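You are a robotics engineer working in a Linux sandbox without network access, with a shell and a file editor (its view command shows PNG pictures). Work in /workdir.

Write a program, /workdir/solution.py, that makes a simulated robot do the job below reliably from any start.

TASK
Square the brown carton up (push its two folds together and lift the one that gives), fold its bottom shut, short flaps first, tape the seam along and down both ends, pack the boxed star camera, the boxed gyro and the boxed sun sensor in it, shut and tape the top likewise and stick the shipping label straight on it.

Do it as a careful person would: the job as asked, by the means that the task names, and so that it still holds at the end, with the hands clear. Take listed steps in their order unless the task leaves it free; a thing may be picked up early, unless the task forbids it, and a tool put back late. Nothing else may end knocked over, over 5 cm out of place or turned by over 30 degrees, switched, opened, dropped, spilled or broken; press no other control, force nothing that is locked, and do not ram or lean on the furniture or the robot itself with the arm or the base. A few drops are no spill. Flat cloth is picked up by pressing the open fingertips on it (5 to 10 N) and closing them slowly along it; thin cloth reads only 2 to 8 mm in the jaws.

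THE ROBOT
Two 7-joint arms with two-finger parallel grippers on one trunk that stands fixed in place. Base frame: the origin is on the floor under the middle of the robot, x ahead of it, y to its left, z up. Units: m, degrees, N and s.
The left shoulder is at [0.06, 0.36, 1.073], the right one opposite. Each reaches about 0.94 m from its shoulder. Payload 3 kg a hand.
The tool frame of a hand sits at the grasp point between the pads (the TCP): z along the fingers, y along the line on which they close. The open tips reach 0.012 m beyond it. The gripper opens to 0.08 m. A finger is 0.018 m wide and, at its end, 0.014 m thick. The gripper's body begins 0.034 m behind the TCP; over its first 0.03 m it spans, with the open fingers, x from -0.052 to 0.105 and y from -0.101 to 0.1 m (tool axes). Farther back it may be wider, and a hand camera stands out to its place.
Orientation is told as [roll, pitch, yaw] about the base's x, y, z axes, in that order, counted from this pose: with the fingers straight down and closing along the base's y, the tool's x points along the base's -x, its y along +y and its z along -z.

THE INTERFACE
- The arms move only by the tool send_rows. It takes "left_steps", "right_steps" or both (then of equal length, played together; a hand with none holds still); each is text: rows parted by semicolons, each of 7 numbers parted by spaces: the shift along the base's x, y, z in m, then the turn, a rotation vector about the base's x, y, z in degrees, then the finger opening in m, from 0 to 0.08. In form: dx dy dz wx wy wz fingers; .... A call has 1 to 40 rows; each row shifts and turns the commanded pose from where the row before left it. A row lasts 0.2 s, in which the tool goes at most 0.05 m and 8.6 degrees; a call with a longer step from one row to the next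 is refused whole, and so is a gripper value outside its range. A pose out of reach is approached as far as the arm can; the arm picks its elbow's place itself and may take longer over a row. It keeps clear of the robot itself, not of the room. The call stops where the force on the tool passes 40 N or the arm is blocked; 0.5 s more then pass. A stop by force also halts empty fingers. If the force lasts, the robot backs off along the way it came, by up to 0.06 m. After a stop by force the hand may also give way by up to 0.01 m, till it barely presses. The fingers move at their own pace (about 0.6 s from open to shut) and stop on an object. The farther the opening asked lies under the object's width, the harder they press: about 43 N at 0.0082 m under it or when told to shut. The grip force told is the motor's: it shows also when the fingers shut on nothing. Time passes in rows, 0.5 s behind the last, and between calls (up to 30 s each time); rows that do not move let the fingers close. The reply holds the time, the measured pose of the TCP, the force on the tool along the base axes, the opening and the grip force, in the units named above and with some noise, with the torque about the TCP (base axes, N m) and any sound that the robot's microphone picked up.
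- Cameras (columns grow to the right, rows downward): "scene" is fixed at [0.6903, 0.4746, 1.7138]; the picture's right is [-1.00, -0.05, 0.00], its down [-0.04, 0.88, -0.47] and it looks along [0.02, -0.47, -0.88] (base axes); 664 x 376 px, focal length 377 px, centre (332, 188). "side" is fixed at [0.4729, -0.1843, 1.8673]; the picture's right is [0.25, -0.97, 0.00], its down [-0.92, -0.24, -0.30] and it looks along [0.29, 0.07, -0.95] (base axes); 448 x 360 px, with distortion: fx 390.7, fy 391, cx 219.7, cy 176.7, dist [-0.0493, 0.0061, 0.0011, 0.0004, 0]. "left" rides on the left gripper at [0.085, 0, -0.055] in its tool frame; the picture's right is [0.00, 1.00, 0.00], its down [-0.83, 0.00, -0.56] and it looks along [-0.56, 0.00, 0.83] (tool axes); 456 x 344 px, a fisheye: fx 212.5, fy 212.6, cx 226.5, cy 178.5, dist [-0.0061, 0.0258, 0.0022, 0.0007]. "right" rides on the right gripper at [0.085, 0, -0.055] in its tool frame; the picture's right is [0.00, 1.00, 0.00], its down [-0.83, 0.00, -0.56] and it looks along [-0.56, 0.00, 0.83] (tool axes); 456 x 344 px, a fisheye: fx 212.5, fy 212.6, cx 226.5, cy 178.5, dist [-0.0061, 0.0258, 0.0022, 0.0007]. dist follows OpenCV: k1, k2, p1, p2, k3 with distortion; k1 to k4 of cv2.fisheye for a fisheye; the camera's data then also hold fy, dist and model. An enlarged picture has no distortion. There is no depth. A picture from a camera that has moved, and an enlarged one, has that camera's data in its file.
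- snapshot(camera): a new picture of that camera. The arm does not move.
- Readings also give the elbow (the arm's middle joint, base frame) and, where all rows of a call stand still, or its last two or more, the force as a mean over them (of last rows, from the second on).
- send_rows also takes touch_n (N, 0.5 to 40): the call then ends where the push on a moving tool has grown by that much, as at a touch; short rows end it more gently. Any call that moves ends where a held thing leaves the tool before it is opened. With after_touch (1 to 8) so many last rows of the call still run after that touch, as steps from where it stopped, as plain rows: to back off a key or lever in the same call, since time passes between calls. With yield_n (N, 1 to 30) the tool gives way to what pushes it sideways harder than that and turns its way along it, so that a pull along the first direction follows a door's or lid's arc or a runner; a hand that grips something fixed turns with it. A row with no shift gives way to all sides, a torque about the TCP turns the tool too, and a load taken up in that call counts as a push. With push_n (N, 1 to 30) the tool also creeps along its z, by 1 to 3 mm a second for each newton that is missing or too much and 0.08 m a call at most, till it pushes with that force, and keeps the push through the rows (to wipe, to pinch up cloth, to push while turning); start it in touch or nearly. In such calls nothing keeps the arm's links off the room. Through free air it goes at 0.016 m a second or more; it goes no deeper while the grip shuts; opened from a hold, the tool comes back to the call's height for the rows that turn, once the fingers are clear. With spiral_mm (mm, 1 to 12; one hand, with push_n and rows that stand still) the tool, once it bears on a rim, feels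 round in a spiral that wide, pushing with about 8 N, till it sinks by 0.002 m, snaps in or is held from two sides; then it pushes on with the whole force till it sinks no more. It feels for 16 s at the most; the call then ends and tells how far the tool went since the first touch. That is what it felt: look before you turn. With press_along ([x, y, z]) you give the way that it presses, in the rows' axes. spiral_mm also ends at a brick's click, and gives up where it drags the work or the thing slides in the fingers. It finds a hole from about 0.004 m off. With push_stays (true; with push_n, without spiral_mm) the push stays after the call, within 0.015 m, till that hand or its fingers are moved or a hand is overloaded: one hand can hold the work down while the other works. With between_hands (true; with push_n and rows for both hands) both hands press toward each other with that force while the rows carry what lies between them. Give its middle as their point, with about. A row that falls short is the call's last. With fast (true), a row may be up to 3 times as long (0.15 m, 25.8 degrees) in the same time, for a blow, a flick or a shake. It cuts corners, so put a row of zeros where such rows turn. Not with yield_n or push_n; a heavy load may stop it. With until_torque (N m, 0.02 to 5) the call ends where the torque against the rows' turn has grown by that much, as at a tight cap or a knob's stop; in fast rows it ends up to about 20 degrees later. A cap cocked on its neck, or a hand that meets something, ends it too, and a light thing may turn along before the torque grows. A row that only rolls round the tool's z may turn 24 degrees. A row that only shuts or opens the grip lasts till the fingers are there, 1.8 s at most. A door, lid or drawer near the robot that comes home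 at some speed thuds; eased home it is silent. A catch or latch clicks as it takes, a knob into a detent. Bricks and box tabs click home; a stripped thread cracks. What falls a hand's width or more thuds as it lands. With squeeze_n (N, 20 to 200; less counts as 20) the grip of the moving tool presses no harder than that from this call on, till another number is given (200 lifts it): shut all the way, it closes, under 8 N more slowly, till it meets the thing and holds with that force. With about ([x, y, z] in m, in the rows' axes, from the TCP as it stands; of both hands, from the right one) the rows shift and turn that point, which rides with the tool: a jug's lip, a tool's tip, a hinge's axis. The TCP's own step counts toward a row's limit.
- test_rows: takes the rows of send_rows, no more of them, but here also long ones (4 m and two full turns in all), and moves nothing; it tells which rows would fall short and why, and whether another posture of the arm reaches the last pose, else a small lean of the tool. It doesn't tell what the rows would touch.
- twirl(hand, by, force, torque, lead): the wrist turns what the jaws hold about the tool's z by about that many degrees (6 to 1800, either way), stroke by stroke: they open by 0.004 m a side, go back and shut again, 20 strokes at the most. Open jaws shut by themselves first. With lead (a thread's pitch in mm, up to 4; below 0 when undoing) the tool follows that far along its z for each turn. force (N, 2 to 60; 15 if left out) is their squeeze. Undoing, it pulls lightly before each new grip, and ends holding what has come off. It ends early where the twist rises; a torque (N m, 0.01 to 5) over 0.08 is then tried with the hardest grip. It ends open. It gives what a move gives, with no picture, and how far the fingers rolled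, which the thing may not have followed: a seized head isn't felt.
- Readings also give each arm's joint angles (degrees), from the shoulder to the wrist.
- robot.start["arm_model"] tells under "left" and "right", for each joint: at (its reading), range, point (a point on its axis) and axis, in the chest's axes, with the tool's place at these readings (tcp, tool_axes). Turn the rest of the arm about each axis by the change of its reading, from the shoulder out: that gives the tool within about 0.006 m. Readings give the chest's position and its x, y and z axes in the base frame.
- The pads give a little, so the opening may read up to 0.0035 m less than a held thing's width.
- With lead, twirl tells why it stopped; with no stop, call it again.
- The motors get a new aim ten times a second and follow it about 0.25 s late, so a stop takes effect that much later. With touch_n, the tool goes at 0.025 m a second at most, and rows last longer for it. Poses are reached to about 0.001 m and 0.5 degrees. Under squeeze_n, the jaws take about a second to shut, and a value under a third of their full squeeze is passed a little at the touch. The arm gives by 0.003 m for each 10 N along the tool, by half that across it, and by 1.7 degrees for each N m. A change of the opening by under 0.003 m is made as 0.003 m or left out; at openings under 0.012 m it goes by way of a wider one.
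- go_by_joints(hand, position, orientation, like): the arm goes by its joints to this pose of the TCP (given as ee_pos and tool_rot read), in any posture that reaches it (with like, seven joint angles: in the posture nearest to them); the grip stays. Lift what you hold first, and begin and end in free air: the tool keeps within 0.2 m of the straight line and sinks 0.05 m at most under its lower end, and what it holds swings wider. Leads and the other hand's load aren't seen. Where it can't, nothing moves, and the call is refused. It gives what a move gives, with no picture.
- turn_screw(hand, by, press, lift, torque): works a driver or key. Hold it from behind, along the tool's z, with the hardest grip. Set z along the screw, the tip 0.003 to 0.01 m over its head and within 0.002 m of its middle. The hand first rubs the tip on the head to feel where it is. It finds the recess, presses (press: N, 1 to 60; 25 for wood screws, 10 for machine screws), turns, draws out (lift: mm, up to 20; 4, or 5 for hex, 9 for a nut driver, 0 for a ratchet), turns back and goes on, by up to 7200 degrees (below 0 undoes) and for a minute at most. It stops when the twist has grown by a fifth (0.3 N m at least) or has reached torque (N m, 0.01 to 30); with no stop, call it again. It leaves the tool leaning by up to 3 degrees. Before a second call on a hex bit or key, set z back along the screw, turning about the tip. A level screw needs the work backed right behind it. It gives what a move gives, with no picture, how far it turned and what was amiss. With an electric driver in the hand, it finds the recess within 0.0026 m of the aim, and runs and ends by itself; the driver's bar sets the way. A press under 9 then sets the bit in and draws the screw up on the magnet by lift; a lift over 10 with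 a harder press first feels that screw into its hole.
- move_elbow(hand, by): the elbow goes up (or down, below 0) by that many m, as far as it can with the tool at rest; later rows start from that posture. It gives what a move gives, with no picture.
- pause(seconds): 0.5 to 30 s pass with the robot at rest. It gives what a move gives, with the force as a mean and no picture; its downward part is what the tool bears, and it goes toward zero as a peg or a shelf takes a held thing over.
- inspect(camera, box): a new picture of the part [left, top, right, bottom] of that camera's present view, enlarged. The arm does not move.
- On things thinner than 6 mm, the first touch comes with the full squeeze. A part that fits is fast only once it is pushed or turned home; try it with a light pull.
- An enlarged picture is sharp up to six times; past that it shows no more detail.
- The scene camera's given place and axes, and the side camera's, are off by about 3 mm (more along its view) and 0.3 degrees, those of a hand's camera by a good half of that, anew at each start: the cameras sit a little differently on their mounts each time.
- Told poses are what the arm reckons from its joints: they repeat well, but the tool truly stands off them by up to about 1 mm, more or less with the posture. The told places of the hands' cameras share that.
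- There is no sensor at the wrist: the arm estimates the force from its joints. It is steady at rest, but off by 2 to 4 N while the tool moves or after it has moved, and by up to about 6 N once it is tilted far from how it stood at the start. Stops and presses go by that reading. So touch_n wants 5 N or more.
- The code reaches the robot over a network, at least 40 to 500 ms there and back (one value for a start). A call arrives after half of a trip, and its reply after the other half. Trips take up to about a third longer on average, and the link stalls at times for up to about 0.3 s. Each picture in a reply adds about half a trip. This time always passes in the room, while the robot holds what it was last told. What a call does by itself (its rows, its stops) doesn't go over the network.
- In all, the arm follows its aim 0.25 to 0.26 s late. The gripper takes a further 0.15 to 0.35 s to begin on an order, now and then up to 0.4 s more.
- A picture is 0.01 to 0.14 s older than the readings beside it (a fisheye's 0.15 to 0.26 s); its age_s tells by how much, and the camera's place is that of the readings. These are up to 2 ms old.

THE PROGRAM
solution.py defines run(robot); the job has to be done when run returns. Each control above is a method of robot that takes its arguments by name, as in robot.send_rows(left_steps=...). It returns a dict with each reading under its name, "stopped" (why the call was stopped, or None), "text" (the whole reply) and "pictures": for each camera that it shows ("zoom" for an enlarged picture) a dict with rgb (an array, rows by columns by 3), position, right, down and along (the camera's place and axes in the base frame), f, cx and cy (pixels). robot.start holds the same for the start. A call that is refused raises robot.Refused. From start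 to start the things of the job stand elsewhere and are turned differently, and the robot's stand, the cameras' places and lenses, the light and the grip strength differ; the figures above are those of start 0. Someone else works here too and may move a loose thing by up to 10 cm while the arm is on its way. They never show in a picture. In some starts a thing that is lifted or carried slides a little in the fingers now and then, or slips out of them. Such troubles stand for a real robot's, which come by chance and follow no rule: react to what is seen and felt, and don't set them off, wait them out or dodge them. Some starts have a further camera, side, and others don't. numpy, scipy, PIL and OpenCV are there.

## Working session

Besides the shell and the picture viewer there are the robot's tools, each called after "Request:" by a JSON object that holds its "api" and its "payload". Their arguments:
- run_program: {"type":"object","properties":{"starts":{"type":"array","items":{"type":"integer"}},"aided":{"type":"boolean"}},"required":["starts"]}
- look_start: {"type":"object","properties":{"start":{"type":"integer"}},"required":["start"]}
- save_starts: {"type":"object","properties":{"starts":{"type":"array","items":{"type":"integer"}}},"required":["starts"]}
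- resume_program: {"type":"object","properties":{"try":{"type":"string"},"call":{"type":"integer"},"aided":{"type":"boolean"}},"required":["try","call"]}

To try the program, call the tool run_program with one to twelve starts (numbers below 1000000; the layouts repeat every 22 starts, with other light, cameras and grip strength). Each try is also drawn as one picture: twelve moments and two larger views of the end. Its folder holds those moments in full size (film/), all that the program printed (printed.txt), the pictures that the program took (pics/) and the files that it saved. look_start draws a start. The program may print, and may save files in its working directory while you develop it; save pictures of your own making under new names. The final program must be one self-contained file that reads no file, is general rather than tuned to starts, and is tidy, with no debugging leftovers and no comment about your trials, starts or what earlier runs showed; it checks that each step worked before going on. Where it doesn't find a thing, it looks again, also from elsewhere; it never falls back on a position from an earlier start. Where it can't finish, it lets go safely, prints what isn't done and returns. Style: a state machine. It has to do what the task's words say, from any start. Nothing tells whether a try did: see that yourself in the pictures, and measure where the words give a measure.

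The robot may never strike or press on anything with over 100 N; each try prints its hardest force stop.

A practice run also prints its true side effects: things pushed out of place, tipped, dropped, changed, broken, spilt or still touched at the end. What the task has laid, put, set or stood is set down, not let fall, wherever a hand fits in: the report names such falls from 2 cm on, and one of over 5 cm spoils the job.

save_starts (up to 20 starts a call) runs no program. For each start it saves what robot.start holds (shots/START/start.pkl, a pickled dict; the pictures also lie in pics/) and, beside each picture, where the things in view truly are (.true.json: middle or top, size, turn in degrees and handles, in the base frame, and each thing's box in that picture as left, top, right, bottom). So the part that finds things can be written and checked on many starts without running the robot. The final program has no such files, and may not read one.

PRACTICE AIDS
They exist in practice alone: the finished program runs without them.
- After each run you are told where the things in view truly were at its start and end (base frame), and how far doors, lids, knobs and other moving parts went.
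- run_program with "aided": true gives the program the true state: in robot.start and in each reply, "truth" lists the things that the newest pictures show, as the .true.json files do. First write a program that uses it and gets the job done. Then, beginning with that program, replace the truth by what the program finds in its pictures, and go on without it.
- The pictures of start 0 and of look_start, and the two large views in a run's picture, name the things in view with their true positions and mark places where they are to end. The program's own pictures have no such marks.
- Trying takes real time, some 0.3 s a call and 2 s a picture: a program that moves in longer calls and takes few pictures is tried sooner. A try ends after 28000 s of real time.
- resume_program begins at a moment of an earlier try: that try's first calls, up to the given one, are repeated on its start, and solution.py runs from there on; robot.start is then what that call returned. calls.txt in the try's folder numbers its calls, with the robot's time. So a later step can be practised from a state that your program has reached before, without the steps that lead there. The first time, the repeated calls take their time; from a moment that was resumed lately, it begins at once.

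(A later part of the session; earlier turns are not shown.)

```bash
cd /workdir && sed -n 1,380p src/6_job.py
```

```text
# ---------------------------------------------------------------- the job

Grasp = namedtuple("Grasp", "name hand outline place pose")

SURVEY_PLACES = [{"left": vec(0.67, 0.27, 1.1), "right": vec(0.67, -0.22, 1.1)},
                 {"left": vec(0.62, 0.45, 1.15), "right": vec(0.62, -0.45, 1.15)},
                 {"left": vec(0.72, 0.15, 1.12), "right": vec(0.72, -0.15, 1.12)}]
WATCH_EYES = [{"left": vec(-0.12, 0.3, 0.44), "right": vec(-0.12, -0.3, 0.44)},
              {"left": vec(0.04, 0.34, 0.42), "right": vec(0.04, -0.34, 0.42)}]
TAPE_EYES = {"left": vec(-0.25, 0.2, 0.16), "right": vec(0.16, -0.24, 0.12)}


def moved(a, b, period=360):
    return np.linalg.norm(a[:2] - b[:2]) > 0.012 or abs(wrap(a[2] - b[2], period)) > 8


def is_small(slip, shift, turn):
    return np.hypot(*slip[:2]) < shift and abs(slip[2]) < turn


class Job:
    """Each state is a method that returns the name of the next one. After a trouble, recover leads back to the work."""

    ATTEMPTS = 8
    RESUMED_AT = {"square_up": "check_squared", "tip_over": "check_tipped", "put_gun_back": "check_tape",
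                  "lay_label": "check_laid"}

    def __init__(self, robot):
        self.body = Body(robot)
        self.state, self.interrupted, self.visits = "survey", None, Counter()
        self.to_do = ["squaring", "bottom", *PACKING, "top", "label"]
        self.places, self.gun_taken_from = {}, []
        self.form, self.carton = "flat", None
        self.work_y = self.tape_y = self.upend_y = self.grasp = None

    def run(self):
        while self.state != "done":
            self.step()

    def step(self):
        stage = self.state, self.form, len(self.to_do)
        self.visits[stage] += 1
        state = self.state if self.visits[stage] <= self.ATTEMPTS else "finish"
        try:
            self.state = getattr(self, state)()
        except (Trouble, self.body.robot.Refused) as trouble:
            print(f"{state}: {trouble}")
            self.visits[stage] += 2 * isinstance(trouble, Knock)
            if state != "recover":
                self.interrupted = state
            self.state = "recover"

    # ------------------------------------------------------------ looking

    def blocks(self, *names):
        return [b for name in names if name in self.places for b in MODELS[name].blocks(self.places[name])]

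    def carton_blocks(self):
        return [] if self.carton is None else MODELS[self.form].blocks(self.carton)

    def obstacles(self, *but):
        return self.blocks(*(name for name in self.places if name not in but)) + self.carton_blocks()

    def travel(self, goals, like=None):
        self.body.travel(goals, self.obstacles(), like)

    def look_from(self, goals, carton=None):
        obstacles = self.blocks(*self.places) + (carton or self.carton_blocks())
        self.body.travel({hand: self.body.arms[hand].drawn_in(goal) for hand, goal in goals.items()}, obstacles)
        for hand in goals:
            self.body.keep_posture(hand)
        return self.body.look(*goals)

    def in_front(self, name):
        """What may hide a thing. The flat carton is too low to hide a loose one."""
        others = ("tape gun", "label feeder") if name in LOOSE_THINGS else LOOSE_THINGS
        hiding = self.blocks(*(other for other in others if other != name))
        return hiding + (self.carton_blocks() if self.form != "flat" or name == "leaflet" else [])

    def search(self, *names):
        """Look over the whole table for these things, from further places while one is missing."""
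        missing = list(names)
        for places in SURVEY_PLACES:
            pictures = self.look_from({hand: Pose(place, FINGERS_DOWN, OPEN) for hand, place in places.items()})
            for name in list(missing):
                x = find(name, pictures, self.in_front(name))
                if x is not None and name == "flat":
                    self.carton = x
                elif x is not None:
                    self.places[name] = x
                if x is not None:
                    missing.remove(name)
            if set(missing) <= {"leaflet"}:
                return
        raise Trouble("cannot find the " + " and the ".join(missing).replace("flat", "carton"))

    def still_there(self, name, pictures):
        """Fit a loose thing anew in close pictures; tell whether it was where it had been."""
        before = self.places[name]
        x = find(name, pictures, self.in_front(name), near=[before])
        if x is None:
            self.search(name)
            return False
        self.places[name] = x
        return not moved(before, x, 180 if name in BOXES else 360)

    def fit_carton(self, pictures, form, x, wide=False):
        guesses = [x]
        if wide:
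            changes = [(*shift, 0) for shift in itertools.product((-0.06, 0, 0.06), repeat=2)]
            guesses = [x + np.r_[change, np.zeros(len(x) - 3)] for change in changes + [(0, 0, a) for a in (-60, -30, 30, 60)]]
        return find(form, pictures, self.blocks("tape gun", "label feeder"), self.blocks("leaflet"), guesses)

    def see_carton(self, *options):
        """Look at the carton and note how it stands: as it was last seen, or as one of these (form, parameters)."""
        options = [(form, np.array(x, float)) for form, x in options] or [(self.form, self.carton)]
        foot = placed(options[0][1])[0]
        for eyes in WATCH_EYES:
            goals = {hand: looking(foot + eye, foot + UP * 0.1) for hand, eye in eyes.items()}
            pictures = self.look_from(goals, MODELS[options[0][0]].blocks(options[0][1]))
            for wide, (form, x) in itertools.product((False, True), options):
                found = self.fit_carton(pictures, form, x, wide)
                if found is not None:
                    self.form, self.carton = form, found
                    return pictures
        raise Trouble("the carton does not stand as it should")

    def rim(self, above=0.0):
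        return placed(self.carton, RIM[self.form] + above)

    # ------------------------------------------------------------ picking up and setting down

    def take(self, name, hand, way, pose, width):
        """Come down on a thing by this way, grip it and lift it a little. It is then held as if gripped at the pose."""
        body = self.body
        body.move(solo(hand, way[0]))
        if body.move(solo(hand, *way[1:]), speed=0.06, spin=20, touch=10):
            raise Trouble(f"the fingers have met something on their way to the {name}")
        body.set_grip(hand, 0.0)
        picture, = body.look(hand)
        x, model = self.places[name], MODELS[name]
        seen = fit([picture], model.shape, [x], model.steps)
        astray = np.linalg.norm(seen.x[:2] - x[:2]) > (0.03 if name == "tape gun" else 0.012)
        if abs(body.pose(hand).grip - width) > 0.005 or seen.match < 0.7 or astray:
            raise Trouble(f"the fingers missed the {name}")
        blocks, colour = model.blocks(self.places.pop(name)), model.shape(x)[0][0]
        body.load[hand] = (skin(blocks, 0.03) - pose.p) @ pose.R
        self.grasp = Grasp(name, hand, Outline(picture, body.pose(hand), colour, blocks[0]), x, pose)
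        body.move(solo(hand, shifted(body.aim[hand], UP * 0.025)), speed=0.08)

    def slip(self):
        """How the thing in the hand has slid and turned between the pads since it was gripped; None if far."""
        slip = self.grasp.outline.slip(*self.body.look(self.grasp.hand))
        return np.zeros(3) if slip is not None and is_small(slip, 0.004 if self.grasp.name == "tape gun" else 0.0015, 2.5) else slip

    def firm_slip(self, shift, turn):
        """The slip, which has to be within these bounds; else the thing must be gripped anew."""
        slip = self.slip()
        if slip is None or not is_small(slip, shift, turn):
            raise Trouble(f"the {self.grasp.name} has slid in the fingers")
        return slip

    def set_down(self, pose, opening, above=0.014):
        """Lower the thing in the hand until it stands, which should be at this pose of the hand, and let go."""
        body, hand = self.body, self.grasp.hand
        body.move(solo(hand, shifted(pose, UP * above)), speed=0.1)
        body.move(solo(hand, shifted(pose, UP * -0.008)), touch=6)
        if body.pose(hand).p[2] > pose.p[2] + above - 0.005:
            raise Trouble(f"the {self.grasp.name} has met something")
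        body.let_go(hand, opening)
        self.grasp = None

    def put_on_table(self, x, pose):
        name, hand = self.grasp[:2]
        self.travel({hand: shifted(pose, UP * 0.04)})
        slip = self.slip()
        if slip is None:
            self.set_down(pose, pose.grip, 0.04)
        else:
            self.set_down(making_up_for(pose, slip), pose.grip, 0.025 if slip.any() else 0.014)
        self.places[name] = x
        self.body.move(solo(hand, shifted(self.body.aim[hand], UP * 0.09)), speed=0.15)

    def take_gun(self):
        for _ in range(3):
            self.travel({"right": shifted(gun_grip(self.places["tape gun"], 0.05), vec(0.02, 0, 0.16))})
            if self.still_there("tape gun", self.body.look("right")):
                self.gun_taken_from.append(self.places["tape gun"])
                pose = gun_grip(self.places["tape gun"], 0.05)
                return self.take("tape gun", "right", [shifted(pose, UP * 0.045), pose], pose, 0.022)
        raise Trouble("the tape gun keeps moving")

    def grip_cost(self, name, x, grip, obstacles):
        """How tight and how far away this grip on a box at x is; infinite where the hand has no room or reach."""
        way = grip.way(name, x)
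        overreach = max(map(self.body.arms[grip.hand].overreach, way))
        if overreach > 0.006:
            return np.inf
        points = hand_points(way)
        room = min(clearance(points, obstacles), points[:, 2].min() - TABLE + 0.004)
        return grip.unease(name) + 400 * max(0, 0.015 - room) + 80 * max(0, overreach + 0.02) if room > 0.005 else np.inf

    def grip_strain(self, name, x, grip, obstacles):
        """How awkward the arm's posture is for this grip; infinite where it has none."""
        pose, arm = grip.way(name, x)[-1], self.body.arms[grip.hand]
        q = arm.posture(pose)
        if q is None or arm.follow(q, [shifted(pose, UP * 0.09)]) is None or arm.link_clearance(q, obstacles) < 0:
            return np.inf
        return arm.strain(q)

    def best_grip(self, name, x, grips, obstacles):
        """The grip with the most room and the easiest posture, with what it costs; None if none will do."""
        costs = {grip: self.grip_cost(name, x, grip, obstacles) for grip in grips}
        best, least = None, np.inf
        for grip in sorted(costs, key=costs.get)[:30]:
            if costs[grip] < least and (cost := costs[grip] + self.grip_strain(name, x, grip, obstacles)) < least:
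                best, least = grip, cost
        return best, least

    def take_box(self, name, grips):
        """Pick a box up by the best of these grips, and return that grip; None if none will do."""
        for _ in range(3):
            grip, _ = self.best_grip(name, self.places[name], grips, self.obstacles(name))
            if grip is None:
                return None
            self.travel({OTHER[grip.hand]: self.parked(OTHER[grip.hand])})
            self.travel({grip.hand: shifted(grip.way(name, self.places[name])[-1], UP * 0.09)})
            if self.still_there(name, self.body.look(grip.hand)):
                x = self.places[name]
                self.take(name, grip.hand, grip.way(name, x), grip.pose(name, x), grip.width(name))
                return grip
        raise Trouble(f"the {name} keeps moving")

    def parked(self, hand):
        """The hand's present pose if that is high up on its own side, else one that is."""
        aim = self.body.aim[hand]
        if aim.p[2] > 1.04 and SIDE[hand] * aim.p[1] > 0.36:
            return aim
        return Pose(vec(0.55, SIDE[hand] * 0.42, 1.1), FINGERS_DOWN, OPEN)

    def move_box_aside(self, name, needed):
        """Set a box down where it is clear of the needed room and easy to pick up for packing."""
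        grip = self.take_box(name, moving_grips(name))
        if grip is None:
            raise Trouble(f"there is no way to grip the {name}")
        self.put_box_down(grip, needed)

    def put_box_down(self, grip, needed):
        name, here = self.grasp.name, self.body.aim[grip.hand].p
        obstacles, options = self.obstacles(), []
        for x, y in itertools.product(np.arange(0.58, 0.79, 0.04), np.arange(0.2, 0.59, 0.035)):
            spot = vec(x, y * SIDE[grip.hand], 0, TABLE)
            footprint = turning_room(spot)[:2 * len(CIRCLE)]
            room = min(clearance(footprint, obstacles) - 0.02, np.linalg.norm(needed - placed(spot)[0] - UP * 0.02, axis=1).min() - 0.07)
            options.append((min(room, 0.02) - 0.03 * np.linalg.norm(spot[:2] - here[:2]), spot))
        now = heading(self.body.aim[grip.hand].R[:, 0]) - grip.turn

        def easy(way):
            return (self.grip_cost(name, spot, way, obstacles) < way.unease(name) + leeway
                    and self.grip_strain(name, spot, way, obstacles) < 3 + leeway)

        for leeway, (_, spot) in itertools.product((1, 5), sorted(options, key=lambda option: -option[0])[:20]):
            for turn in sorted(range(0, 360, 45), key=lambda turn: abs(wrap(turn - now))):
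                spot[2] = turn
                if easy(grip) and any(map(easy, packing_grips(name))):
                    return self.put_on_table(spot, grip.pose(name, spot))
        raise Trouble(f"there is no room for the {name}")

    # ------------------------------------------------------------ states: getting ready

    def survey(self):
        self.search(*LOOSE_THINGS, "flat", "leaflet")
        return "make_room"

    def choose_spots(self):
        """Where to work on the carton and where to tape it, clear of the feeder and of the gun's own place."""
        feeder = self.blocks("label feeder")
        self.work_y, self.upend_y = (
            max(np.arange(-0.06, 0.021, 0.01), key=lambda y: min(clearance(room + LEFT * y, feeder), 0.02) + 0.05 * y)
            for room in (squaring_room(0), upending_room(0)))
        home = self.gun_places()[0]
        gun = np.vstack([hand_points([gun_grip(home, 0.05)]), skin(gun_blocks(home), 0.03)])

        def room_at(y):
            x = vec(TAPE_X, y, TAPE_TURN, 0, 90, 90, 90, 90)
            carton, far_hand = standing_blocks("top", x), hand_points([taping_pose(*placed(x, RIM["top"]), -0.14, -0.05, 30)])
            return min(clearance(gun, carton), clearance(skin(feeder), carton) - 0.08, clearance(far_hand, self.blocks("leaflet")),
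                       0.03) - 0.05 * abs(y + 0.03)

        self.tape_y = max(np.arange(-0.05, 0.031, 0.01), key=room_at)

    def work_room(self):
        room = [upending_room(self.upend_y), turning_room((TAPE_X, self.tape_y, 0)), turning_room(PACKING_PLACE)]
        if self.form == "flat":
            room += [squaring_room(self.work_y), sliding_room(self.carton, self.work_y)]
        return np.vstack(room)

    def needed_room(self):
        return np.vstack([self.work_room()] + [self.gun_room(x) for x in self.gun_places()])

    def gun_places(self):
        """Where the gun belongs and where it lies."""
        return self.gun_taken_from[:1] + [self.places["tape gun"]]

    @staticmethod
    def gun_room(x):
        return np.vstack([skin(gun_blocks(x), 0.03), low_points(solo("right", gun_grip(x, 0.05)))])

    def gun_spot(self):
        """The nearest place for the gun that is out of the work's way, if possible without moving a box."""
        gun, arm = self.places["tape gun"], self.body.arms["right"]
        room = self.work_room()
        room = room[room[:, 1] < self.work_y - 0.1]
        if clearance(room, gun_blocks(gun)) > 0.008:
            return gun

        def cost(x):
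            points = self.gun_room(x)
            return np.linalg.norm(x[:2] - gun[:2]) + sum(0.15 for name in BOXES if clearance(points, self.blocks(name)) < 0.012)

        spots = [vec(x, y, turn) for x in np.arange(0.68, 0.81, 0.03) for y in np.arange(-0.58, gun[1], 0.02)
                 for turn in {0, gun[2]}]
        for x in sorted(spots, key=cost):
            if clearance(room, gun_blocks(x)) > 0.02 and arm.posture(shifted(gun_grip(x, 0.05), UP * 0.16)) is not None:
                return x
        raise Trouble("there is no room to work")

    def better_moved_now(self, name):
        """Whether a box can be gripped now, but not for packing once the carton stands open."""
        x = self.places[name]
        later = self.blocks(*self.places.keys() - {name}) + standing_blocks("top", vec(*PACKING_PLACE, 0, 0, 0, -35, -35))
        return (self.best_grip(name, x, packing_grips(name), later)[0] is None
                and self.best_grip(name, x, moving_grips(name), self.obstacles(name))[0] is not None)

    def make_room(self):
        """Move one thing that is in the work's way: first the boxes, then the gun."""
        self.choose_spots()
        gun_spot = self.gun_spot()
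        needed = np.vstack([self.needed_room(), self.gun_room(gun_spot)])
        work = np.vstack([self.work_room(), self.gun_room(gun_spot)])
        for name in BOXES:
            if clearance(work, self.blocks(name)) < 0.008 or self.better_moved_now(name):
                self.move_box_aside(name, needed)
                return "make_room"
        if gun_spot is self.places["tape gun"]:
            return "square_up"
        self.take_gun()
        self.put_on_table(gun_spot, gun_grip(gun_spot, 0.05))
        return "make_room"

    # ------------------------------------------------------------ states: the carton

    def square_up(self):
        body, before = self.body, self.carton

        def from_now(stages):
            return [stage._replace(opening=max(stage.opening, before[3])) for stage in stages]

        sliding, opening = from_now(SLIDING), from_now(OPENING)
        self.travel(both_shifted(squaring_step(before, self.work_y, sliding[0]), up=0.14))
        x = self.fit_carton(body.look(*HANDS), self.form, before)
        if x is None or moved(before, x):
            return "survey" if self.form == "flat" else "check_squared"
        x = self.carton = (before + x) / 2
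        steps = [squaring_step(x, self.work_y, stage) for stage in sliding]
        body.move([both_shifted(steps[0], up=0.012)], speed=0.15)
        body.move(steps[:2], speed=0.025)
        body.move(squaring_steps(x, self.work_y, sliding[1:5]), speed=0.1)
        body.move(steps[5:], speed=0.02, dwell=1)
        if self.form == "flat" and body.force("left")[1] - body.force("right")[1] < 12:
            raise Trouble("the hands do not feel the carton's folds")
        body.move(squaring_steps(x, self.work_y, opening), speed=0.06, dwell=5)
        body.move(squaring_steps(x, self.work_y, EASING), speed=0.08)
        body.move([both_shifted(body.aim, up=0.04, outward=0.025)])
        return "check_squared"

    def check_squared(self):
        self.see_carton(("lying", (WORK_X, self.work_y, 0, 78)), ("lying", (WORK_X, self.work_y, 0, 25)),
```

```bash
cd /workdir && sed -n 380,730p src/6_job.py
```

```text
        self.see_carton(("lying", (WORK_X, self.work_y, 0, 78)), ("lying", (WORK_X, self.work_y, 0, 25)),
                        ("lying", self.carton))
        if self.carton[3] < 8:
            self.form, self.carton[3] = "flat", 2
            return "survey"
        if self.carton[3] < 60:
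            return "square_up"
        self.tick_off("squaring")
        return "tip_over"

    def tip_over(self):
        body, tip = self.body, tipping(self.form, self.carton, self.work_y if self.form == "lying" else self.upend_y)
        beside = tipping_step(tip, 0, 0.018)
        self.travel(both_shifted(beside, up=0.1, outward=0.02))
        body.move([beside], speed=0.15)
        body.move([tipping_step(tip, 0, -0.007)], speed=0.03, dwell=1)
        if body.force("left")[1] - body.force("right")[1] < 10:
            raise Trouble("the hands do not feel the carton's walls")
        arc = [tipping_step(tip, share, -0.007, tip.height) for share in np.linspace(0, 1, 7)]
        body.move(arc + [tipping_step(tip, 1, -0.007, lift=0.008)], speed=0.1, spin=30)
        body.move([tipping_step(tip, 1, -0.007)], speed=0.02)
        body.move([tipping_step(tip, 1, 0.02)], speed=0.05)
        body.move([both_shifted(body.aim, up=0.1, outward=0.04)])
        return "check_tipped"

    def check_tipped(self):
        before = self.form
        self.see_carton({"lying": ("bottom", (WORK_X, self.work_y, 0, 0, 0, 0, 0, 0)),
                         "bottom": ("on end", (WORK_X + 0.01, self.upend_y, 0)),
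                         "on end": ("top", (WORK_X + 0.01, self.upend_y, 90, 0, 0, 0, 0, 0))}[before], (before, self.carton))
        if self.form in (before, "on end"):
            return "tip_over"
        return "fold_short_flaps" if self.form == "bottom" else "spread_flaps"

    def fold_short_flaps(self):
        body, step = self.body, partial(short_flap_step, *self.rim())
        self.travel(both_shifted(step(0, 0.045, 30, 0.04), up=0.07))
        down = [step(angle, 0.045, 30) for angle in range(60, 91, 15)] + [
            step(*stage) for stage in ((105, 0.045, 25), (120, 0.045, 17), (135, 0.044, 10), (150, 0.042, 3), (166, 0.04, 0))]
        body.move([step(0, 0.045, 30, 0.02)] + [step(angle, 0.045, 30) for angle in range(0, 60, 15)], speed=0.08)
        body.move(down, speed=0.06, dwell=20)
        body.move(down[::-1], speed=0.08)
        body.move([both_shifted(body.aim, up=0.1, outward=0.1)])
        self.carton[4:6] = 90
        self.see_carton()
        if min(self.carton[4:6]) < 60:
            raise Trouble("a short flap has sprung back")
        return "turn_for_taping"

    def drag(self, hand, short, to):
        """Pinch a flap and draw the carton to another place and turn."""
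        body, x = self.body, self.carton
        angle, grip = (x[4], 0.04) if short else (max(x[7], -15), OPEN)
        way = [flap_pinch(placed(at, RIM[self.form])[0], at[2], short, angle, 0.0) for at in np.linspace(x[:3], to, 9)]
        self.travel({OTHER[hand]: self.parked(OTHER[hand])})
        self.travel({hand: shifted(way[0], way[0].R[:, 2] * -0.06, grip)})
        body.move(solo(hand, gripping(way[0], grip)), speed=0.1)
        body.set_grip(hand, 0.0)
        body.move(solo(hand, *way), speed=0.1)
        body.set_grip(hand, grip)
        body.move(solo(hand, shifted(way[-1], way[-1].R[:, 2] * -0.06, grip)))
        self.see_carton((self.form, (*to, *x[3:])))
        if np.linalg.norm(self.carton[:2] - to[:2]) > 0.015 or abs(self.carton[2] - to[2]) > 4:
            raise Trouble("the carton has not followed the hand")

    def turn_for_taping(self):
        self.drag("right", False, vec(TAPE_X, self.tape_y, TAPE_TURN))
        return "fold_long_flaps"

    def fold_long_flaps(self):
        body, step = self.body, partial(long_flap_step, *self.rim())
        first = min(*self.carton[6:8], 0)
        tilt = 30 - 0.7 * first
        self.travel(both_shifted(step(first, 0.06, tilt, 0.03), up=0.07))
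        body.move([step(first, 0.06, tilt, 0.015)], speed=0.12)
        inward = [step(first * 0.55, 0.06, 30 - 0.42 * first)] + [step(angle, 0.05, 30 + max(0, angle - 15) / 6) for angle in (0, 15, 30, 45)]
        down = [step(angle, 0.05, 40) for angle in (60, 75, 90, 97)]
        body.move(inward + down, speed=0.05, dwell=25)
        body.move(down[::-1] + [step(45, 0.05, 40), step(30, 0.05, 40)], speed=0.08)
        self.carton[6:8] = 52
        self.see_carton()
        if min(self.carton[6:8]) < 38:
            raise Trouble("a long flap has sprung back")
        return "tape"

    def tape(self):
        body = self.body
        self.take_gun()
        top, M = self.rim(SHUT)
        across, seam = M[:, 0], M[:, 1]

        def beside_seam(up, out=0.0):
            return touching(top + across * (0.055 + out) + seam * 0.032 + UP * up, UP, leaning(across, -40), OPEN)

        self.travel({"left": shifted(shutting(top, M, 45), UP * 0.08), "right": taping_pose(top - across * 0.15, M, -0.1, 0.1, 30)})
        body.keep_posture("right", TAPE_POSTURE)
        self.firm_slip(0.004, 2.5)

        def roll(hold, *stations, **how):
            touched = body.move([{"left": hold, "right": taping_pose(top, M, *at)} for at in stations], **how)
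            if body.pose("right").grip > 0.027:
                raise Trouble("the tape gun has caught on the carton")
            return touched

        hold = shutting(top, M, 90, 0.007)
        body.move(solo("left", shutting(top, M, 38)))
        body.move(solo("left", *(shutting(top, M, angle) for angle in (50, 58, 66, 74, 82, 90)), hold), speed=0.017, dwell=2)
        roll(hold, (-0.15, 0.06, 30), (-0.14, -0.05, 30))
        if not roll(hold, (-0.112, -0.05, 30), touch=5):
            raise Trouble("the gun does not feel the carton")
        held = body.pose("right")
        wall = (held.p + held.R @ GUN_ROLLER - top) @ seam
        roll(hold, (wall + 0.004, -0.05, 30), speed=0.02, dwell=2)
        roll(hold, (wall + 0.004, -0.016, 30), speed=0.03)
        roll(hold, (wall - 0.003, -0.008, 30), (wall - 0.003, 0.008, 30), (wall + 0.006, 0.015, 28), speed=0.03)
        roll(hold, (-0.104, 0.014, 25), (-0.1, 0.003, 22), speed=0.02)
        roll(hold, (-0.06, 0.003, 15), (0, 0.003, 5), speed=0.05)
        body.move(solo("left", shifted(hold, UP * 0.045), shifted(hold, UP * 0.055 + across * 0.12), beside_seam(0.05, 0.05), beside_seam(0.01)))
        hold = beside_seam(-0.009)
        roll(hold, (0, 0.003, 5), speed=0.02)
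        roll(hold, (0.05, 0.002, -25), (0.085, 0.001, -55), (0.104, 0, -70), speed=0.08, spin=35)
        roll(hold, (0.114, 0.011, -74), (0.128, 0.008, -78), (0.135, -0.003, -82), (0.134, -0.014, -85), speed=0.03)
        roll(hold, (0.119, -0.014, -85), speed=0.02)
        roll(hold, (0.119, -0.055, -85), speed=0.03)
        roll(hold, (0.12, -0.055, -45), speed=0.1, spin=25)
        for along, angle in ((0.123, -35), (0.123, -31), (0.123, -27)):
            roll(hold, (along, -0.055, angle), speed=0.05, dwell=1)
            if "snap" in body.heard:
                break
        roll(hold, (0.16, -0.048, -35), speed=0.06)
        roll(hold, (0.16, 0.1, -35), speed=0.15)
        body.move(solo("left", beside_seam(0.02), beside_seam(0.06, 0.1)))
        self.carton[4:8] = 90
        return "put_gun_back"

    def put_gun_back(self):
        self.travel({"left": self.parked("left")})
        spot = self.gun_taken_from[0 if self.form == "top" else -1]
        self.put_on_table(spot, gun_grip(spot, 0.05))
        return "check_tape"

    def check_tape(self):
        pictures = self.see_carton()
        top = self.rim(SHUT)[0]
        pictures += self.look_from({hand: looking(top + eye, top - UP * 0.03) for hand, eye in TAPE_EYES.items()})
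        far_end, seam, near_end = taped_shares(pictures, *self.rim(SHUT))
        if seam < 0.65 or min(far_end, near_end) < 0.4:
            return "tape"
        self.tick_off(self.form)
        return "tip_over" if self.form == "bottom" else "take_label"

    def spread_flaps(self):
        """Bend the long flaps outward, to make room for the hand."""
        body, step = self.body, partial(long_flap_step, *self.rim(), inside=True)
        first = max(*self.carton[6:8], 0)
        self.travel(both_shifted(step(first, 0.055, 20, 0.016), up=0.045))
        body.move([step(first, 0.055, 20, 0.016)], speed=0.08)
        body.move([step(angle, 0.055, 20) for angle in (-20, -40, -55, -65)], speed=0.04, dwell=20)
        body.move([step(-45, 0.055, 20), step(-30, 0.06, 20)], speed=0.06)
        body.move([both_shifted(body.aim, up=0.06)])
        self.carton[6:8] = -35
        self.see_carton()
        if max(self.carton[6:8]) > -22:
            raise Trouble("a long flap has sprung back")
        return "turn_for_packing"

    # ------------------------------------------------------------ states: packing

    def turn_for_packing(self):
        self.drag("left", True, PACKING_PLACE)
        return "pack"

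    def packed_place(self, name):
        way, (rim, M) = PACKING[name], self.rim()
        return vec(*(rim + M[:, 0] * way.across)[:2], self.carton[2] + 90 * way.long_grip, FLOOR + way.floor)

    def pack(self):
        body, name = self.body, self.to_do[0]
        grip = self.take_box(name, packing_grips(name))
        if grip is None:
            self.move_box_aside(name, self.needed_room())
            return "pack"
        way = PACKING[name]
        pose = box_grip(name, self.packed_place(name), -self.rim()[1][:, 0], way.lean, way.overhang, 0.0)
        self.travel({grip.hand: raised(pose, 0.975)})
        pose = making_up_for(pose, self.firm_slip(0.006, 7))
        body.move(solo(grip.hand, shifted(pose, UP * 0.1)), speed=0.15)
        self.set_down(pose, OPEN if way.long_grip else 0.07)
        body.move(solo(grip.hand, raised(body.aim[grip.hand], 0.975)), speed=0.12)
        self.see_packed(name, body.look(grip.hand))
        return self.after_packing(name)

    def after_packing(self, name):
        self.tick_off(name)
        if name == "gyro":
            return "push_gyro_to_wall"
        self.see_carton()
        return "pack" if self.to_do[0] in BOXES else "fold_short_flaps"

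    def see_packed(self, name, pictures):
        if find(name, pictures, near=[self.packed_place(name)]) is None:
            raise Trouble(f"the {name} is not seen in the carton")

    def is_in_carton(self, name):
        rim, M = self.rim()
        picture, = self.look_from({"left": looking(rim + vec(-0.05, 0.02, 0.28), rim), "right": self.parked("right")})[:1]
        return any(np.all(np.abs((np.r_[spot, 0] - rim) @ M)[:2] < (HALF_WIDTH, HALF_LENGTH))
                   for spot in picture.spots(BOXES[name].colour, 0.05, 6e-4))

    def push_gyro_to_wall(self):
        body, hand, (rim, M) = self.body, "right", self.rim()
        foot = vec(*rim[:2], FLOOR + 0.036)

        def at(back, up=0.0):
            return Pose(foot - M[:, 0] * back + UP * up, leaning(-M[:, 0], 35), 0.02)

        self.travel({"left": self.parked("left")})
        self.travel({hand: at(0.047, 0.18)})
        body.move(solo(hand, at(0.047, 0.05)), speed=0.15)
        body.move(solo(hand, at(0.047)), speed=0.06)
        body.move(solo(hand, at(0.015)), speed=0.03)
        body.move(solo(hand, at(0.03, 0.01), at(0.03, 0.18)), speed=0.12)
        self.see_packed("gyro", body.look(hand))
        self.see_carton()
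        return "pack"

    # ------------------------------------------------------------ states: the label

    def take_label(self):
        body, feeder = self.body, self.places["label feeder"]
        label = placed(feeder, FEEDER_TOP)[0]
        self.travel({"right": self.parked("right")})
        if not self.still_there("label feeder", self.look_from({"left": looking(label + vec(-0.14, 0, 0.2), label)})):
            return "take_label"
        at = partial(peeling, self.places["label feeder"])
        self.travel({"left": at(0.075, 0.03, 0.03)}, PINCH_POSTURE)
        body.move(solo("left", at(0.06, 0.003, 0.03)), speed=0.1)
        body.move(solo("left", at(0.018, 0.003, 0.03), at(0.0195, 0.016, 0.03)), speed=0.04)
        body.set_grip("left", 0.0)
        body.load["left"] = (label_corners(*placed(feeder, FEEDER_TOP)) - body.aim["left"].p) @ body.aim["left"].R
        body.move(solo("left", at(0.06, 0.02, 0.0), at(0.12, 0.075, 0.0, 38)), speed=0.05)
        return "lay_label"

    def label_slip(self):
        """How the label, whose far end lies on the carton, has slid in the fingers; None if it is not in them."""
        shape = partial(held_label_shape, self.body.pose("left"))
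        seen = fit(self.body.look(*HANDS), shape, [(0, 0, turn, 20, 48) for turn in (0, -15, 15)], (0.004, 0.004, 4, 4, 4))
        return seen.x[:3] if seen.match > 0.6 and is_small(seen.x, 0.03, 45) else None

    def lay_label(self):
        """Lay the label's far end on the carton, set it straight, and hold it down while the fingers let go."""
        body, x, slip = self.body, label_on(np.r_[self.carton, LABEL_PLACE]), np.zeros(3)

        def at(*stage, **how):
            return making_up_for(laying(x, *stage, **how), slip)

        self.travel({"right": shifted(pressing(x, 0.07, 0.07, -35), LEFT * -0.05)})
        body.move(solo("left", raised(body.aim["left"], at(48, 38, 0.04).p[2]), at(48, 38, 0.04)), speed=0.15)
        for tries_left in (2, 1, 0):
            body.move(solo("left", at(48, 38, 0.005), at(30, 43), at(14, 48)), speed=0.03, spin=15)
            seen = self.label_slip()
            if seen is None or is_small(seen - slip, 0.012, 4) or not tries_left:
                break
            body.move(solo("left", at(30, 43), at(48, 38, 0.03)), speed=0.05, spin=20)
            slip = seen
            body.move(solo("left", at(48, 38, 0.03)), speed=0.05, spin=20)
        body.move(solo("right", pressing(x, 0.036, 0.03, -35)), speed=0.1)
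        body.move(solo("right", pressing(x, 0.036, -0.006, -35)), speed=0.03, dwell=3)
        body.let_go("left", 0.014)
        body.move(solo("left", at(14, 48, grip=0.02, back=0.03)), speed=0.02)
        body.move(solo("left", at(14, 48, grip=0.02, back=0.08)), speed=0.08)
        body.move(solo("right", pressing(x, 0.036, 0.06, -35)), speed=0.1)
        return "check_laid"

    def check_laid(self):
        if self.body.holds("left"):
            self.see_carton()
            return "lay_label"
        self.see_carton(("top", self.carton[:8]), ("labelled", np.r_[self.carton[:8], LABEL_PLACE]))
        return "press_label" if self.form == "labelled" else "take_label"

    def press_label(self):
        body, x = self.body, label_on(self.carton)
        self.travel({"left": self.parked("left")})
        self.travel({"right": pressing(x, 0.036, 0.04)})
        for along in (0.036, 0, -0.038):
            body.move(solo("right", pressing(x, along, 0.024)), speed=0.1)
            body.move(solo("right", pressing(x, along, -0.006)), speed=0.03, dwell=5)
            body.move(solo("right", pressing(x, along, 0.024)), speed=0.06)
        return "check_label"

    def check_label(self):
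        self.see_carton()
        if np.all(np.abs(self.carton[8:]) < (HALF_WIDTH - LABEL_HALF_WIDTH + 0.005, HALF_LENGTH - 1.5 * LABEL_THIRD, 8)):
            self.tick_off("label")
        else:
            print("The label sticks askew or over an edge.")
        return "finish"

    # ------------------------------------------------------------ states: after a trouble, and at the end

    def tick_off(self, step):
        self.to_do = [other for other in self.to_do if other != step]

    def free_hands(self):
        """Draw the hands back, and set a box or the gun down where it was taken from, unless it is lost."""
        body, grasp = self.body, self.grasp
        if grasp and body.pose(grasp.hand).grip < 0.012:
            body.let_go(grasp.hand, 0.0)
            self.grasp = None
        body.back_off()
        if self.grasp:
            self.travel({OTHER[grasp.hand]: self.parked(OTHER[grasp.hand])})
            self.put_on_table(grasp.place, grasp.pose)

    def recover(self):
        """Free the hands, see where things are now, and take the work up again."""
        self.free_hands()
        following = self.RESUMED_AT.get(self.interrupted, self.interrupted)
        if self.form == "flat" and following != "check_squared":
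            return "survey"
        if not following.startswith("check"):
            self.see_carton()
        if following == "pack" and self.to_do[0] not in self.places and self.to_do[0] in BOXES and self.is_in_carton(self.to_do[0]):
            following = self.after_packing(self.to_do[0])
        self.search("tape gun", *(name for name in BOXES if name in self.to_do))
        return following

    def finish(self):
        for _ in range(3):
            try:
                self.free_hands()
                self.travel({hand: self.parked(hand) for hand in HANDS})
                break
            except (Trouble, self.body.robot.Refused) as trouble:
                print(f"finish: {trouble}")
        if self.to_do:
            print("Not done:", ", ".join(self.to_do))
        return "done"


def run(robot):
    Job(robot).run()
```

```bash
cd /workdir && cat > cfg.py <<'E'
RESUME=None
WATCH=('square_up','tip_over','fold_','spread','drag','tape','label','pack','push_gyro','set_down','take')
def hook(job): return False
E
cat lg.sh ed.py; ls runs | tail -30; for r in 051_start2 051_start4 051_start14 051_start17; do echo $r; grep -A1 "square_up:" runs/$r/log.txt | grep "square_up:\|TEXT" | sed 's/ q\[[^]]*\]//g' | tail -5 | cut -c1-220; done
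```

```text
#!/bin/bash
# lg.sh run [from] [to]
sed -n "/STATE ${2:-}/,/STATE ${3:-zzz}/p" /workdir/runs/$1/log.txt | grep -v " snap \(left\|right\)" | sed 's/q\[[^]]*\]//g; s/truth: brown carton//; s/ [lr]t=-\?0.[0-9]//g; s/ send//; s/; the commanded pose.*//; s/the force on the tool //; s/  */ /g' | cut -c1-${W:-200}
def sub(f,a,b,n=1):
    f={'1':'src/1_base.py','2':'src/2_vision.py','3':'src/3_things.py','4':'src/4_body.py','5':'src/5_paths.py','6':'src/6_job.py'}.get(f,f)
    s=open(f).read(); assert s.count(a)>=1,(f,a); assert n==0 or s.count(a)==n,(f,a,s.count(a)); open(f,'w').write(s.replace(a,b))
def between(f,a,b,new):
    f={'1':'src/1_base.py','2':'src/2_vision.py','3':'src/3_things.py','4':'src/4_body.py','5':'src/5_paths.py','6':'src/6_job.py'}.get(f,f)
    s=open(f).read(); assert s.count(a)==1,(a,s.count(a)); i=s.index(a); j=s.index(b,i+1); open(f,'w').write(s[:i]+new+s[j:])
042_start2
042_start3
042_start4
042_start5
042_start6
042_start7
042_start8
042_start9
043_start1
044_start0
044_start1
044_start17
044_start4
045_start0
045_start1
045_start17
045_start4
046_start1
047_start1
048_start0
048_start17
048_start2
048_start4
049_start0
050_start0
051_start14
051_start17
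051_start2
051_start4
052_start4
051_start2
 [37 59s] square_up:1549 send | L [0.6617 0.1396 0.7545] F[-1 16 2] g0.0402 | R [ 0.6602 -0.2474 0.7576] F[ -2 -17 4] g0.0402
 [38 68s] square_up:1552 send | L [0.6603 0.1345 0.9008] F[ 0 3 -2] g0.0402 | R [ 0.659 -0.071 0.9127] F[-2 -4 3] g0.0402
 [39 70s] square_up:1552 send | L [0.6596 0.1265 0.9217] F[ 1 1 -5] g0.0402 | R [ 0.6595 -0.0543 0.9135] F[ 0 -4 6] g0.0398
 [40 74s] square_up:1553 send | L [0.6602 0.1617 0.7721] F[ 0 0 -2] g0.0402 | R [ 0.6598 -0.1464 0.909 ] F[0 1 1] g0.0398
 [41 75s] square_up:1554 send | L [0.6601 0.1869 0.8116] F[ 0 0 -1] g0.0402 | R [ 0.6597 -0.1722 0.9482] F[-3 0 -1] g0.0398
051_start4
 [38 76s] square_up:1552 send | L [0.6592 0.1347 0.901 ] F[ 2 1 -2] g0.0406 | R [ 0.6608 -0.0708 0.9118] F[ 0 -4 -1] g0.0399
 [39 78s] square_up:1552 send | L [0.6595 0.1276 0.9217] F[ 1 0 -3] g0.0406 | R [ 0.6611 -0.0538 0.913 ] F[ 0 -2 2] g0.0399
 [40 80s] square_up:1553 send | L [0.6608 0.139 0.8911] F[1 1 0] g0.0403 | R [ 0.66 -0.0731 0.9097] F[ 0 -2 1] g0.0399
 TEXT stopped in row 4 (left hand): the force on the tool passed its limit at 40 N (the readings are from after the stop); the commanded pose is now the measured one
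square_up: stopped in row 4 (left hand): the force on the tool passed its limit at 40 N (the readings are from after the stop); the commanded pose is now the measured one
051_start14
 [65 109s] square_up:1549 send | L [0.6624 0.0703 0.7543] F[-3 17 2] g0.04 | R [ 0.6595 -0.3173 0.7575] F[ 0 -17 0] g0.04
 [66 118s] square_up:1552 send | L [0.6605 0.0643 0.9002] F[ 1 1 -3] g0.04 | R [ 0.66 -0.1412 0.9115] F[ 0 -4 -1] g0.0398
 [67 120s] square_up:1552 send | L [0.6602 0.0573 0.922 ] F[ 1 1 -3] g0.04 | R [ 0.6602 -0.1239 0.9116] F[ 2 -3 0] g0.0398
 [68 124s] square_up:1553 send | L [0.6602 0.0916 0.7718] F[ 0 0 -1] g0.04 | R [ 0.6595 -0.2161 0.9092] F[ 1 2 -2] g0.0398
 [69 126s] square_up:1554 send | L [0.6604 0.1165 0.8116] F[ 1 1 -2] g0.04 | R [ 0.6603 -0.2407 0.948 ] F[-1 1 -1] g0.0398
051_start17
 [65 121s] square_up:1549 send | L [0.6615 0.1394 0.7537] F[-2 18 3] g0.0399 | R [ 0.6603 -0.2478 0.7579] F[ 1 -17 2] g0.0399
 [66 130s] square_up:1552 send | L [0.661 0.1338 0.8994] F[ 0 1 -1] g0.0399 | R [ 0.6596 -0.0722 0.912 ] F[ 0 -2 1] g0.0399
 [67 132s] square_up:1552 send | L [0.6607 0.1268 0.9209] F[0 2 0] g0.0399 | R [ 0.6602 -0.0542 0.914 ] F[ 2 -3 5] g0.0399
 [68 136s] square_up:1553 send | L [0.6603 0.1612 0.7713] F[0 0 0] g0.0396 | R [ 0.6593 -0.1471 0.9095] F[4 0 1] g0.0399
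 [69 137s] square_up:1554 send | L [0.6599 0.1871 0.811 ] F[0 1 0] g0.0396 | R [ 0.6595 -0.1724 0.9498] F[1 1 2] g0.0399
```

```bash
cd /workdir && W=250 ./lg.sh 051_start14 pack fold_short | grep -v "travel\|look_from\|find top\|see_carton" | cut -c1-250 | sed 's/ \(li\|ri\|ti\|tl\|tr\|tf\|tb\|b[a-z]\|f[a-z]\|lw\)=[-0-9.]*//g' | head -90
```

```text
STATE pack call 198 t=389 wall=739
 find gyro: [ 0.5791 0.3042 45.9375 0.74 ] fits [(0.96, 0.91)] truth: gyro [0.579, 0.305, 0.76] y-134.0 t0
 [202 398s] take:1316 | L [0.5612 0.2864 0.8188] F[ 0 0 -1] g0.0739 
 [0.542, -0.006, 0.792] y88.0 t90 gyro [0.579, 0.305, 0.76] y-134.0 t0 rb=89.9 lb=91.9
 [203 401s] take:1317 | L [0.5614 0.2858 0.7741] F[1 0 0] g0.0739 
 [0.542, -0.006, 0.792] y88.0 t90 gyro [0.579, 0.305, 0.76] y-134.0 t0 rb=89.9 lb=91.9
 [204 403s] take:1319 | L [0.5612 0.2858 0.7741] F[0 0 0] g0.0518 
 [0.542, -0.006, 0.792] y88.0 t90 gyro [0.58, 0.305, 0.76] y-134.0 t0 rb=89.9 lb=91.9
 [206 404s] take:1329 | L [0.5615 0.2866 0.7994] F[ 1 0 -3] g0.0518 
 [0.542, -0.006, 0.792] y88.0 t90 gyro [0.58, 0.306, 0.785] y-134.0 t0 rb=89.9 lb=91.9
 slip gyro [0. 0. 0.] truth: gyro [0.633, -0.002, 0.961] y179.0 t0
 [209 410s] pack:1744 | L [ 0.6061 -0.0007 0.8778] F[-1 -1 -1] g0.0518 
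 [0.542, -0.006, 0.792] y88.0 t90 gyro [0.633, -0.001, 0.864] y180.0 t0 rb=89.9
 [210 412s] set_down:1346 | L [ 0.6059 -0.0005 0.7925] F[ 0 -1 -1] g0.0518 
 [0.542, -0.006, 0.792] y88.0 t90 gyro [0.633, -0.001, 0.778] y180.0 t0 rb=89.9 lb=91.9
 [211 413s] set_down:1347 | L [ 0.6059 -0.0003 0.778 ] F[ 1 -1 0] g0.0518 
 TEXT stopped in row 1 (left hand): changed by as much as was asked
 [0.542, -0.006, 0.792] y88.0 t90 gyro [0.633, 0.0, 0.764] y180.0 t0 rb=89.9 lb=91.9
 [212 415s] set_down:1350 | L [ 0.6059 -0.0003 0.778 ] F[ 0 -1 0] g0.0697 
 [0.542, -0.006, 0.792] y88.0 t90 gyro [0.633, 0.0, 0.764] y180.0 t0 rb=89.9 lb=91.9
 [213 418s] pack:1746 | L [ 0.606 -0.0003 0.975 ] F[ 1 -1 -2] g0.0697 
 [0.542, -0.006, 0.792] y88.0 t90 gyro [0.633, 0.0, 0.764] y180.0 t0 rb=89.9
 find gyro: [ 0.6362 -0.001 -0.4219 0.745 ] fits [(0.97, 0.84)] truth: gyro [0.633, 0.0, 0.764] y180.0 t0
STATE push_gyro_to_wall call 214 t=418 wall=783
 [217 426s] push_gyro_to_wall:1776 | R [ 0.5724 -0.0007 0.8317] F[-3 0 0] g0.0207 
 [0.542, -0.006, 0.792] y88.0 t90 gyro [0.633, 0.0, 0.764] y180.0 t0 rb=89.9 lb=91.9
 [218 428s] push_gyro_to_wall:1777 | R [ 0.5721 -0.0008 0.7825] F[-1 -2 -1] g0.0207 
 [0.542, -0.006, 0.792] y88.0 t90 gyro [0.633, 0.0, 0.764] y180.0 t0 rb=89.9 lb=91.9
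 [219 429s] push_gyro_to_wall:1778 | R [ 0.6039 -0.0008 0.783 ] F[-4 -2 3] g0.0207 
 [0.549, -0.006, 0.792] y88.0 t90 gyro [0.653, -0.001, 0.764] y179.0 t0 rb=89.9 lb=91.9
 [220 432s] push_gyro_to_wall:1779 | R [ 0.589 -0.0014 0.9615] F[-1 -1 -2] g0.0207 
 [0.549, -0.006, 0.792] y88.0 t90 gyro [0.653, -0.001, 0.764] y179.0 t0 rb=89.9 lb=91.9
 find gyro: [ 0.6622 -0.0022 -1.125 0.745 ] fits [(1.0, 0.6)] truth: gyro [0.653, -0.001, 0.764] y179.0 t0
STATE pack call 224 t=436 wall=804
 find sun sensor: [ 0.5727 -0.4475 0.9375 0.74 ] fits [(0.92, 0.86)] truth: sun sensor [0.573, -0.445, 0.756] y180.0 t0
 [228 445s] take:1316 | R [ 0.5727 -0.4475 0.8108] F[ 1 1 -1] g0.0798 
 [0.549, -0.006, 0.792] y88.0 t90 sun sensor [0.573, -0.445, 0.756] y180.0 t0 lb=91.9
 [229 448s] take:1317 | R [ 0.5724 -0.447 0.7656] F[1 1 0] g0.0798 
 [0.549, -0.006, 0.792] y88.0 t90 sun sensor [0.573, -0.445, 0.756] y180.0 t0 lb=91.9
 [230 450s] take:1319 | R [ 0.5723 -0.4469 0.7656] F[1 1 0] g0.0697 
 [0.549, -0.006, 0.792] y88.0 t90 sun sensor [0.573, -0.445, 0.756] y180.0 t0 lb=91.9
 [232 452s] take:1329 | R [ 0.5724 -0.4466 0.7905] F[ 2 0 -1] g0.0697 
 [0.549, -0.006, 0.792] y88.0 t90 sun sensor [0.573, -0.445, 0.781] y-180.0 t0 lb=91.9
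 slip sun sensor [ 0.0025 -0.001 0. ] truth: sun sensor [0.593, -0.001, 0.966] y-93.0 t0
 [235 458s] pack:1744 | R [ 0.5966 -0.0002 0.8693] F[-1 2 -3] g0.0697 
 [0.549, -0.006, 0.792] y88.0 t90 sun sensor [0.595, 0.0, 0.86] y-93.0 t0 rb=89.9
 [236 460s] set_down:1346 | R [ 0.5958 -0.0015 0.78 ] F[-1 0 -1] g0.0697 
 [0.549, -0.006, 0.792] y88.0 t90 sun sensor [0.596, -0.001, 0.773] y-92.0 t25 rb=89.9 lb=91.9 rt=-1.5
 [237 462s] set_down:1347 | R [0.5969 0.0001 0.7778] F[ 0 -2 2] g0.0697 
 TEXT stopped in row 1 (right hand): changed by as much as was asked
 [0.549, -0.006, 0.792] y88.0 t90 sun sensor [0.597, 0.0, 0.771] y-92.0 t25 rb=89.8 lb=91.9 rt=-1.5
 [238 463s] set_down:1350 | R [0.5968 0.0001 0.7779] F[ 0 -2 2] g0.0798 
 [0.549, -0.006, 0.792] y88.0 t90 sun sensor [0.6, 0.0, 0.762] y-90.0 t3 rb=89.8 lb=91.9 rt=-1.5
 [239 466s] pack:1746 | R [ 0.5962 -0.0007 0.9745] F[-1 0 -2] g0.0798 
 [0.549, -0.006, 0.792] y88.0 t90 sun sensor [0.6, 0.0, 0.762] y-90.0 t3 rt=-1.5 rb=89.8 lb=91.9
 find sun sensor: [ 0.6015 -0.0015 88.5781 0.745 ] fits [(0.99, 0.92)] truth: sun sensor [0.6, 0.0, 0.762] y-90.0 t3
STATE pack call 243 t=469 wall=855
 find star camera: [ 0.7692 -0.5359 67.9688 0.74 ] fits [(0.95, 0.89)] truth: star camera [0.767, -0.54, 0.761] y68.0 t0
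 [247 478s] take:1316 | R [ 0.7664 -0.5433 0.8218] F[-1 -1 -1] g0.0736 
 [0.549, -0.006, 0.792] y88.0 t90 star camera [0.767, -0.54, 0.761] y68.0 t0 rt=-1.5
 [248 480s] take:1317 | R [ 0.7673 -0.5432 0.7767] F[-2 1 0] g0.0736 
 [0.549, -0.006, 0.792] y88.0 t90 star camera [0.767, -0.54, 0.761] y68.0 t0 rt=-1.5
 [249 482s] take:1319 | R [ 0.7671 -0.5433 0.7764] F[-2 1 0] g0.0518 
 [0.549, -0.006, 0.792] y88.0 t90 star camera [0.769, -0.541, 0.761] y68.0 t0 rt=-1.5
 [251 484s] take:1329 | R [ 0.7672 -0.5435 0.8012] F[-1 0 -4] g0.0518 
 [0.549, -0.006, 0.792] y88.0 t90 star camera [0.769, -0.541, 0.786] y68.0 t0 rt=-1.5
 slip star camera [0. 0. 0.] truth: star camera [0.641, -0.001, 0.96] y-1.0 t0
 [254 490s] pack:1744 | R [ 0.6382 -0.0022 0.9209] F[-1 -1 0] g0.0518 
 [0.549, -0.006, 0.792] y88.0 t90 star camera [0.641, -0.002, 0.905] y-1.0 t0 rt=-1.5 rb=89.8
 [255 492s] set_down:1346 | R [ 0.6384 -0.0024 0.8349] F[ 0 -1 -2] g0.0518 
 [0.549, -0.006, 0.792] y88.0 t90 star camera [0.642, -0.002, 0.82] y-1.0 t0 rb=89.8 rt=-1.5 lb=91.9
 [256 493s] set_down:1347 | R [ 0.6379 -0.0024 0.8201] F[-1 0 -2] g0.0518 
 TEXT stopped in row 1 (right hand): changed by as much as was asked
 [0.549, -0.006, 0.792] y88.0 t90 star camera [0.641, -0.002, 0.805] y-1.0 t0 rb=89.8 lb=91.9 rt=-1.5
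 [257 495s] set_down:1350 | R [ 0.6379 -0.0024 0.8201] F[-1 0 0] g0.07 
 [0.549, -0.006, 0.792] y88.0 t90 star camera [0.641, -0.002, 0.804] y-1.0 t0 rb=89.8 lb=91.9 rt=-1.5
 [258 497s] pack:1746 | R [ 0.6385 -0.0029 0.9741] F[-2 0 -1] g0.07 
 [0.549, -0.006, 0.792] y88.0 t90 star camera [0.641, -0.002, 0.804] y-1.0 t0 rt=-1.5 rb=89.8
 find star camera: [ 0.6425 -0.0032 -2.0625 0.785 ] fits [(0.99, 0.91)] truth: star camera [0.641, -0.002, 0.804] y-1.0 t0
STATE fold_short_flaps call 262 t=501 wall=902
```

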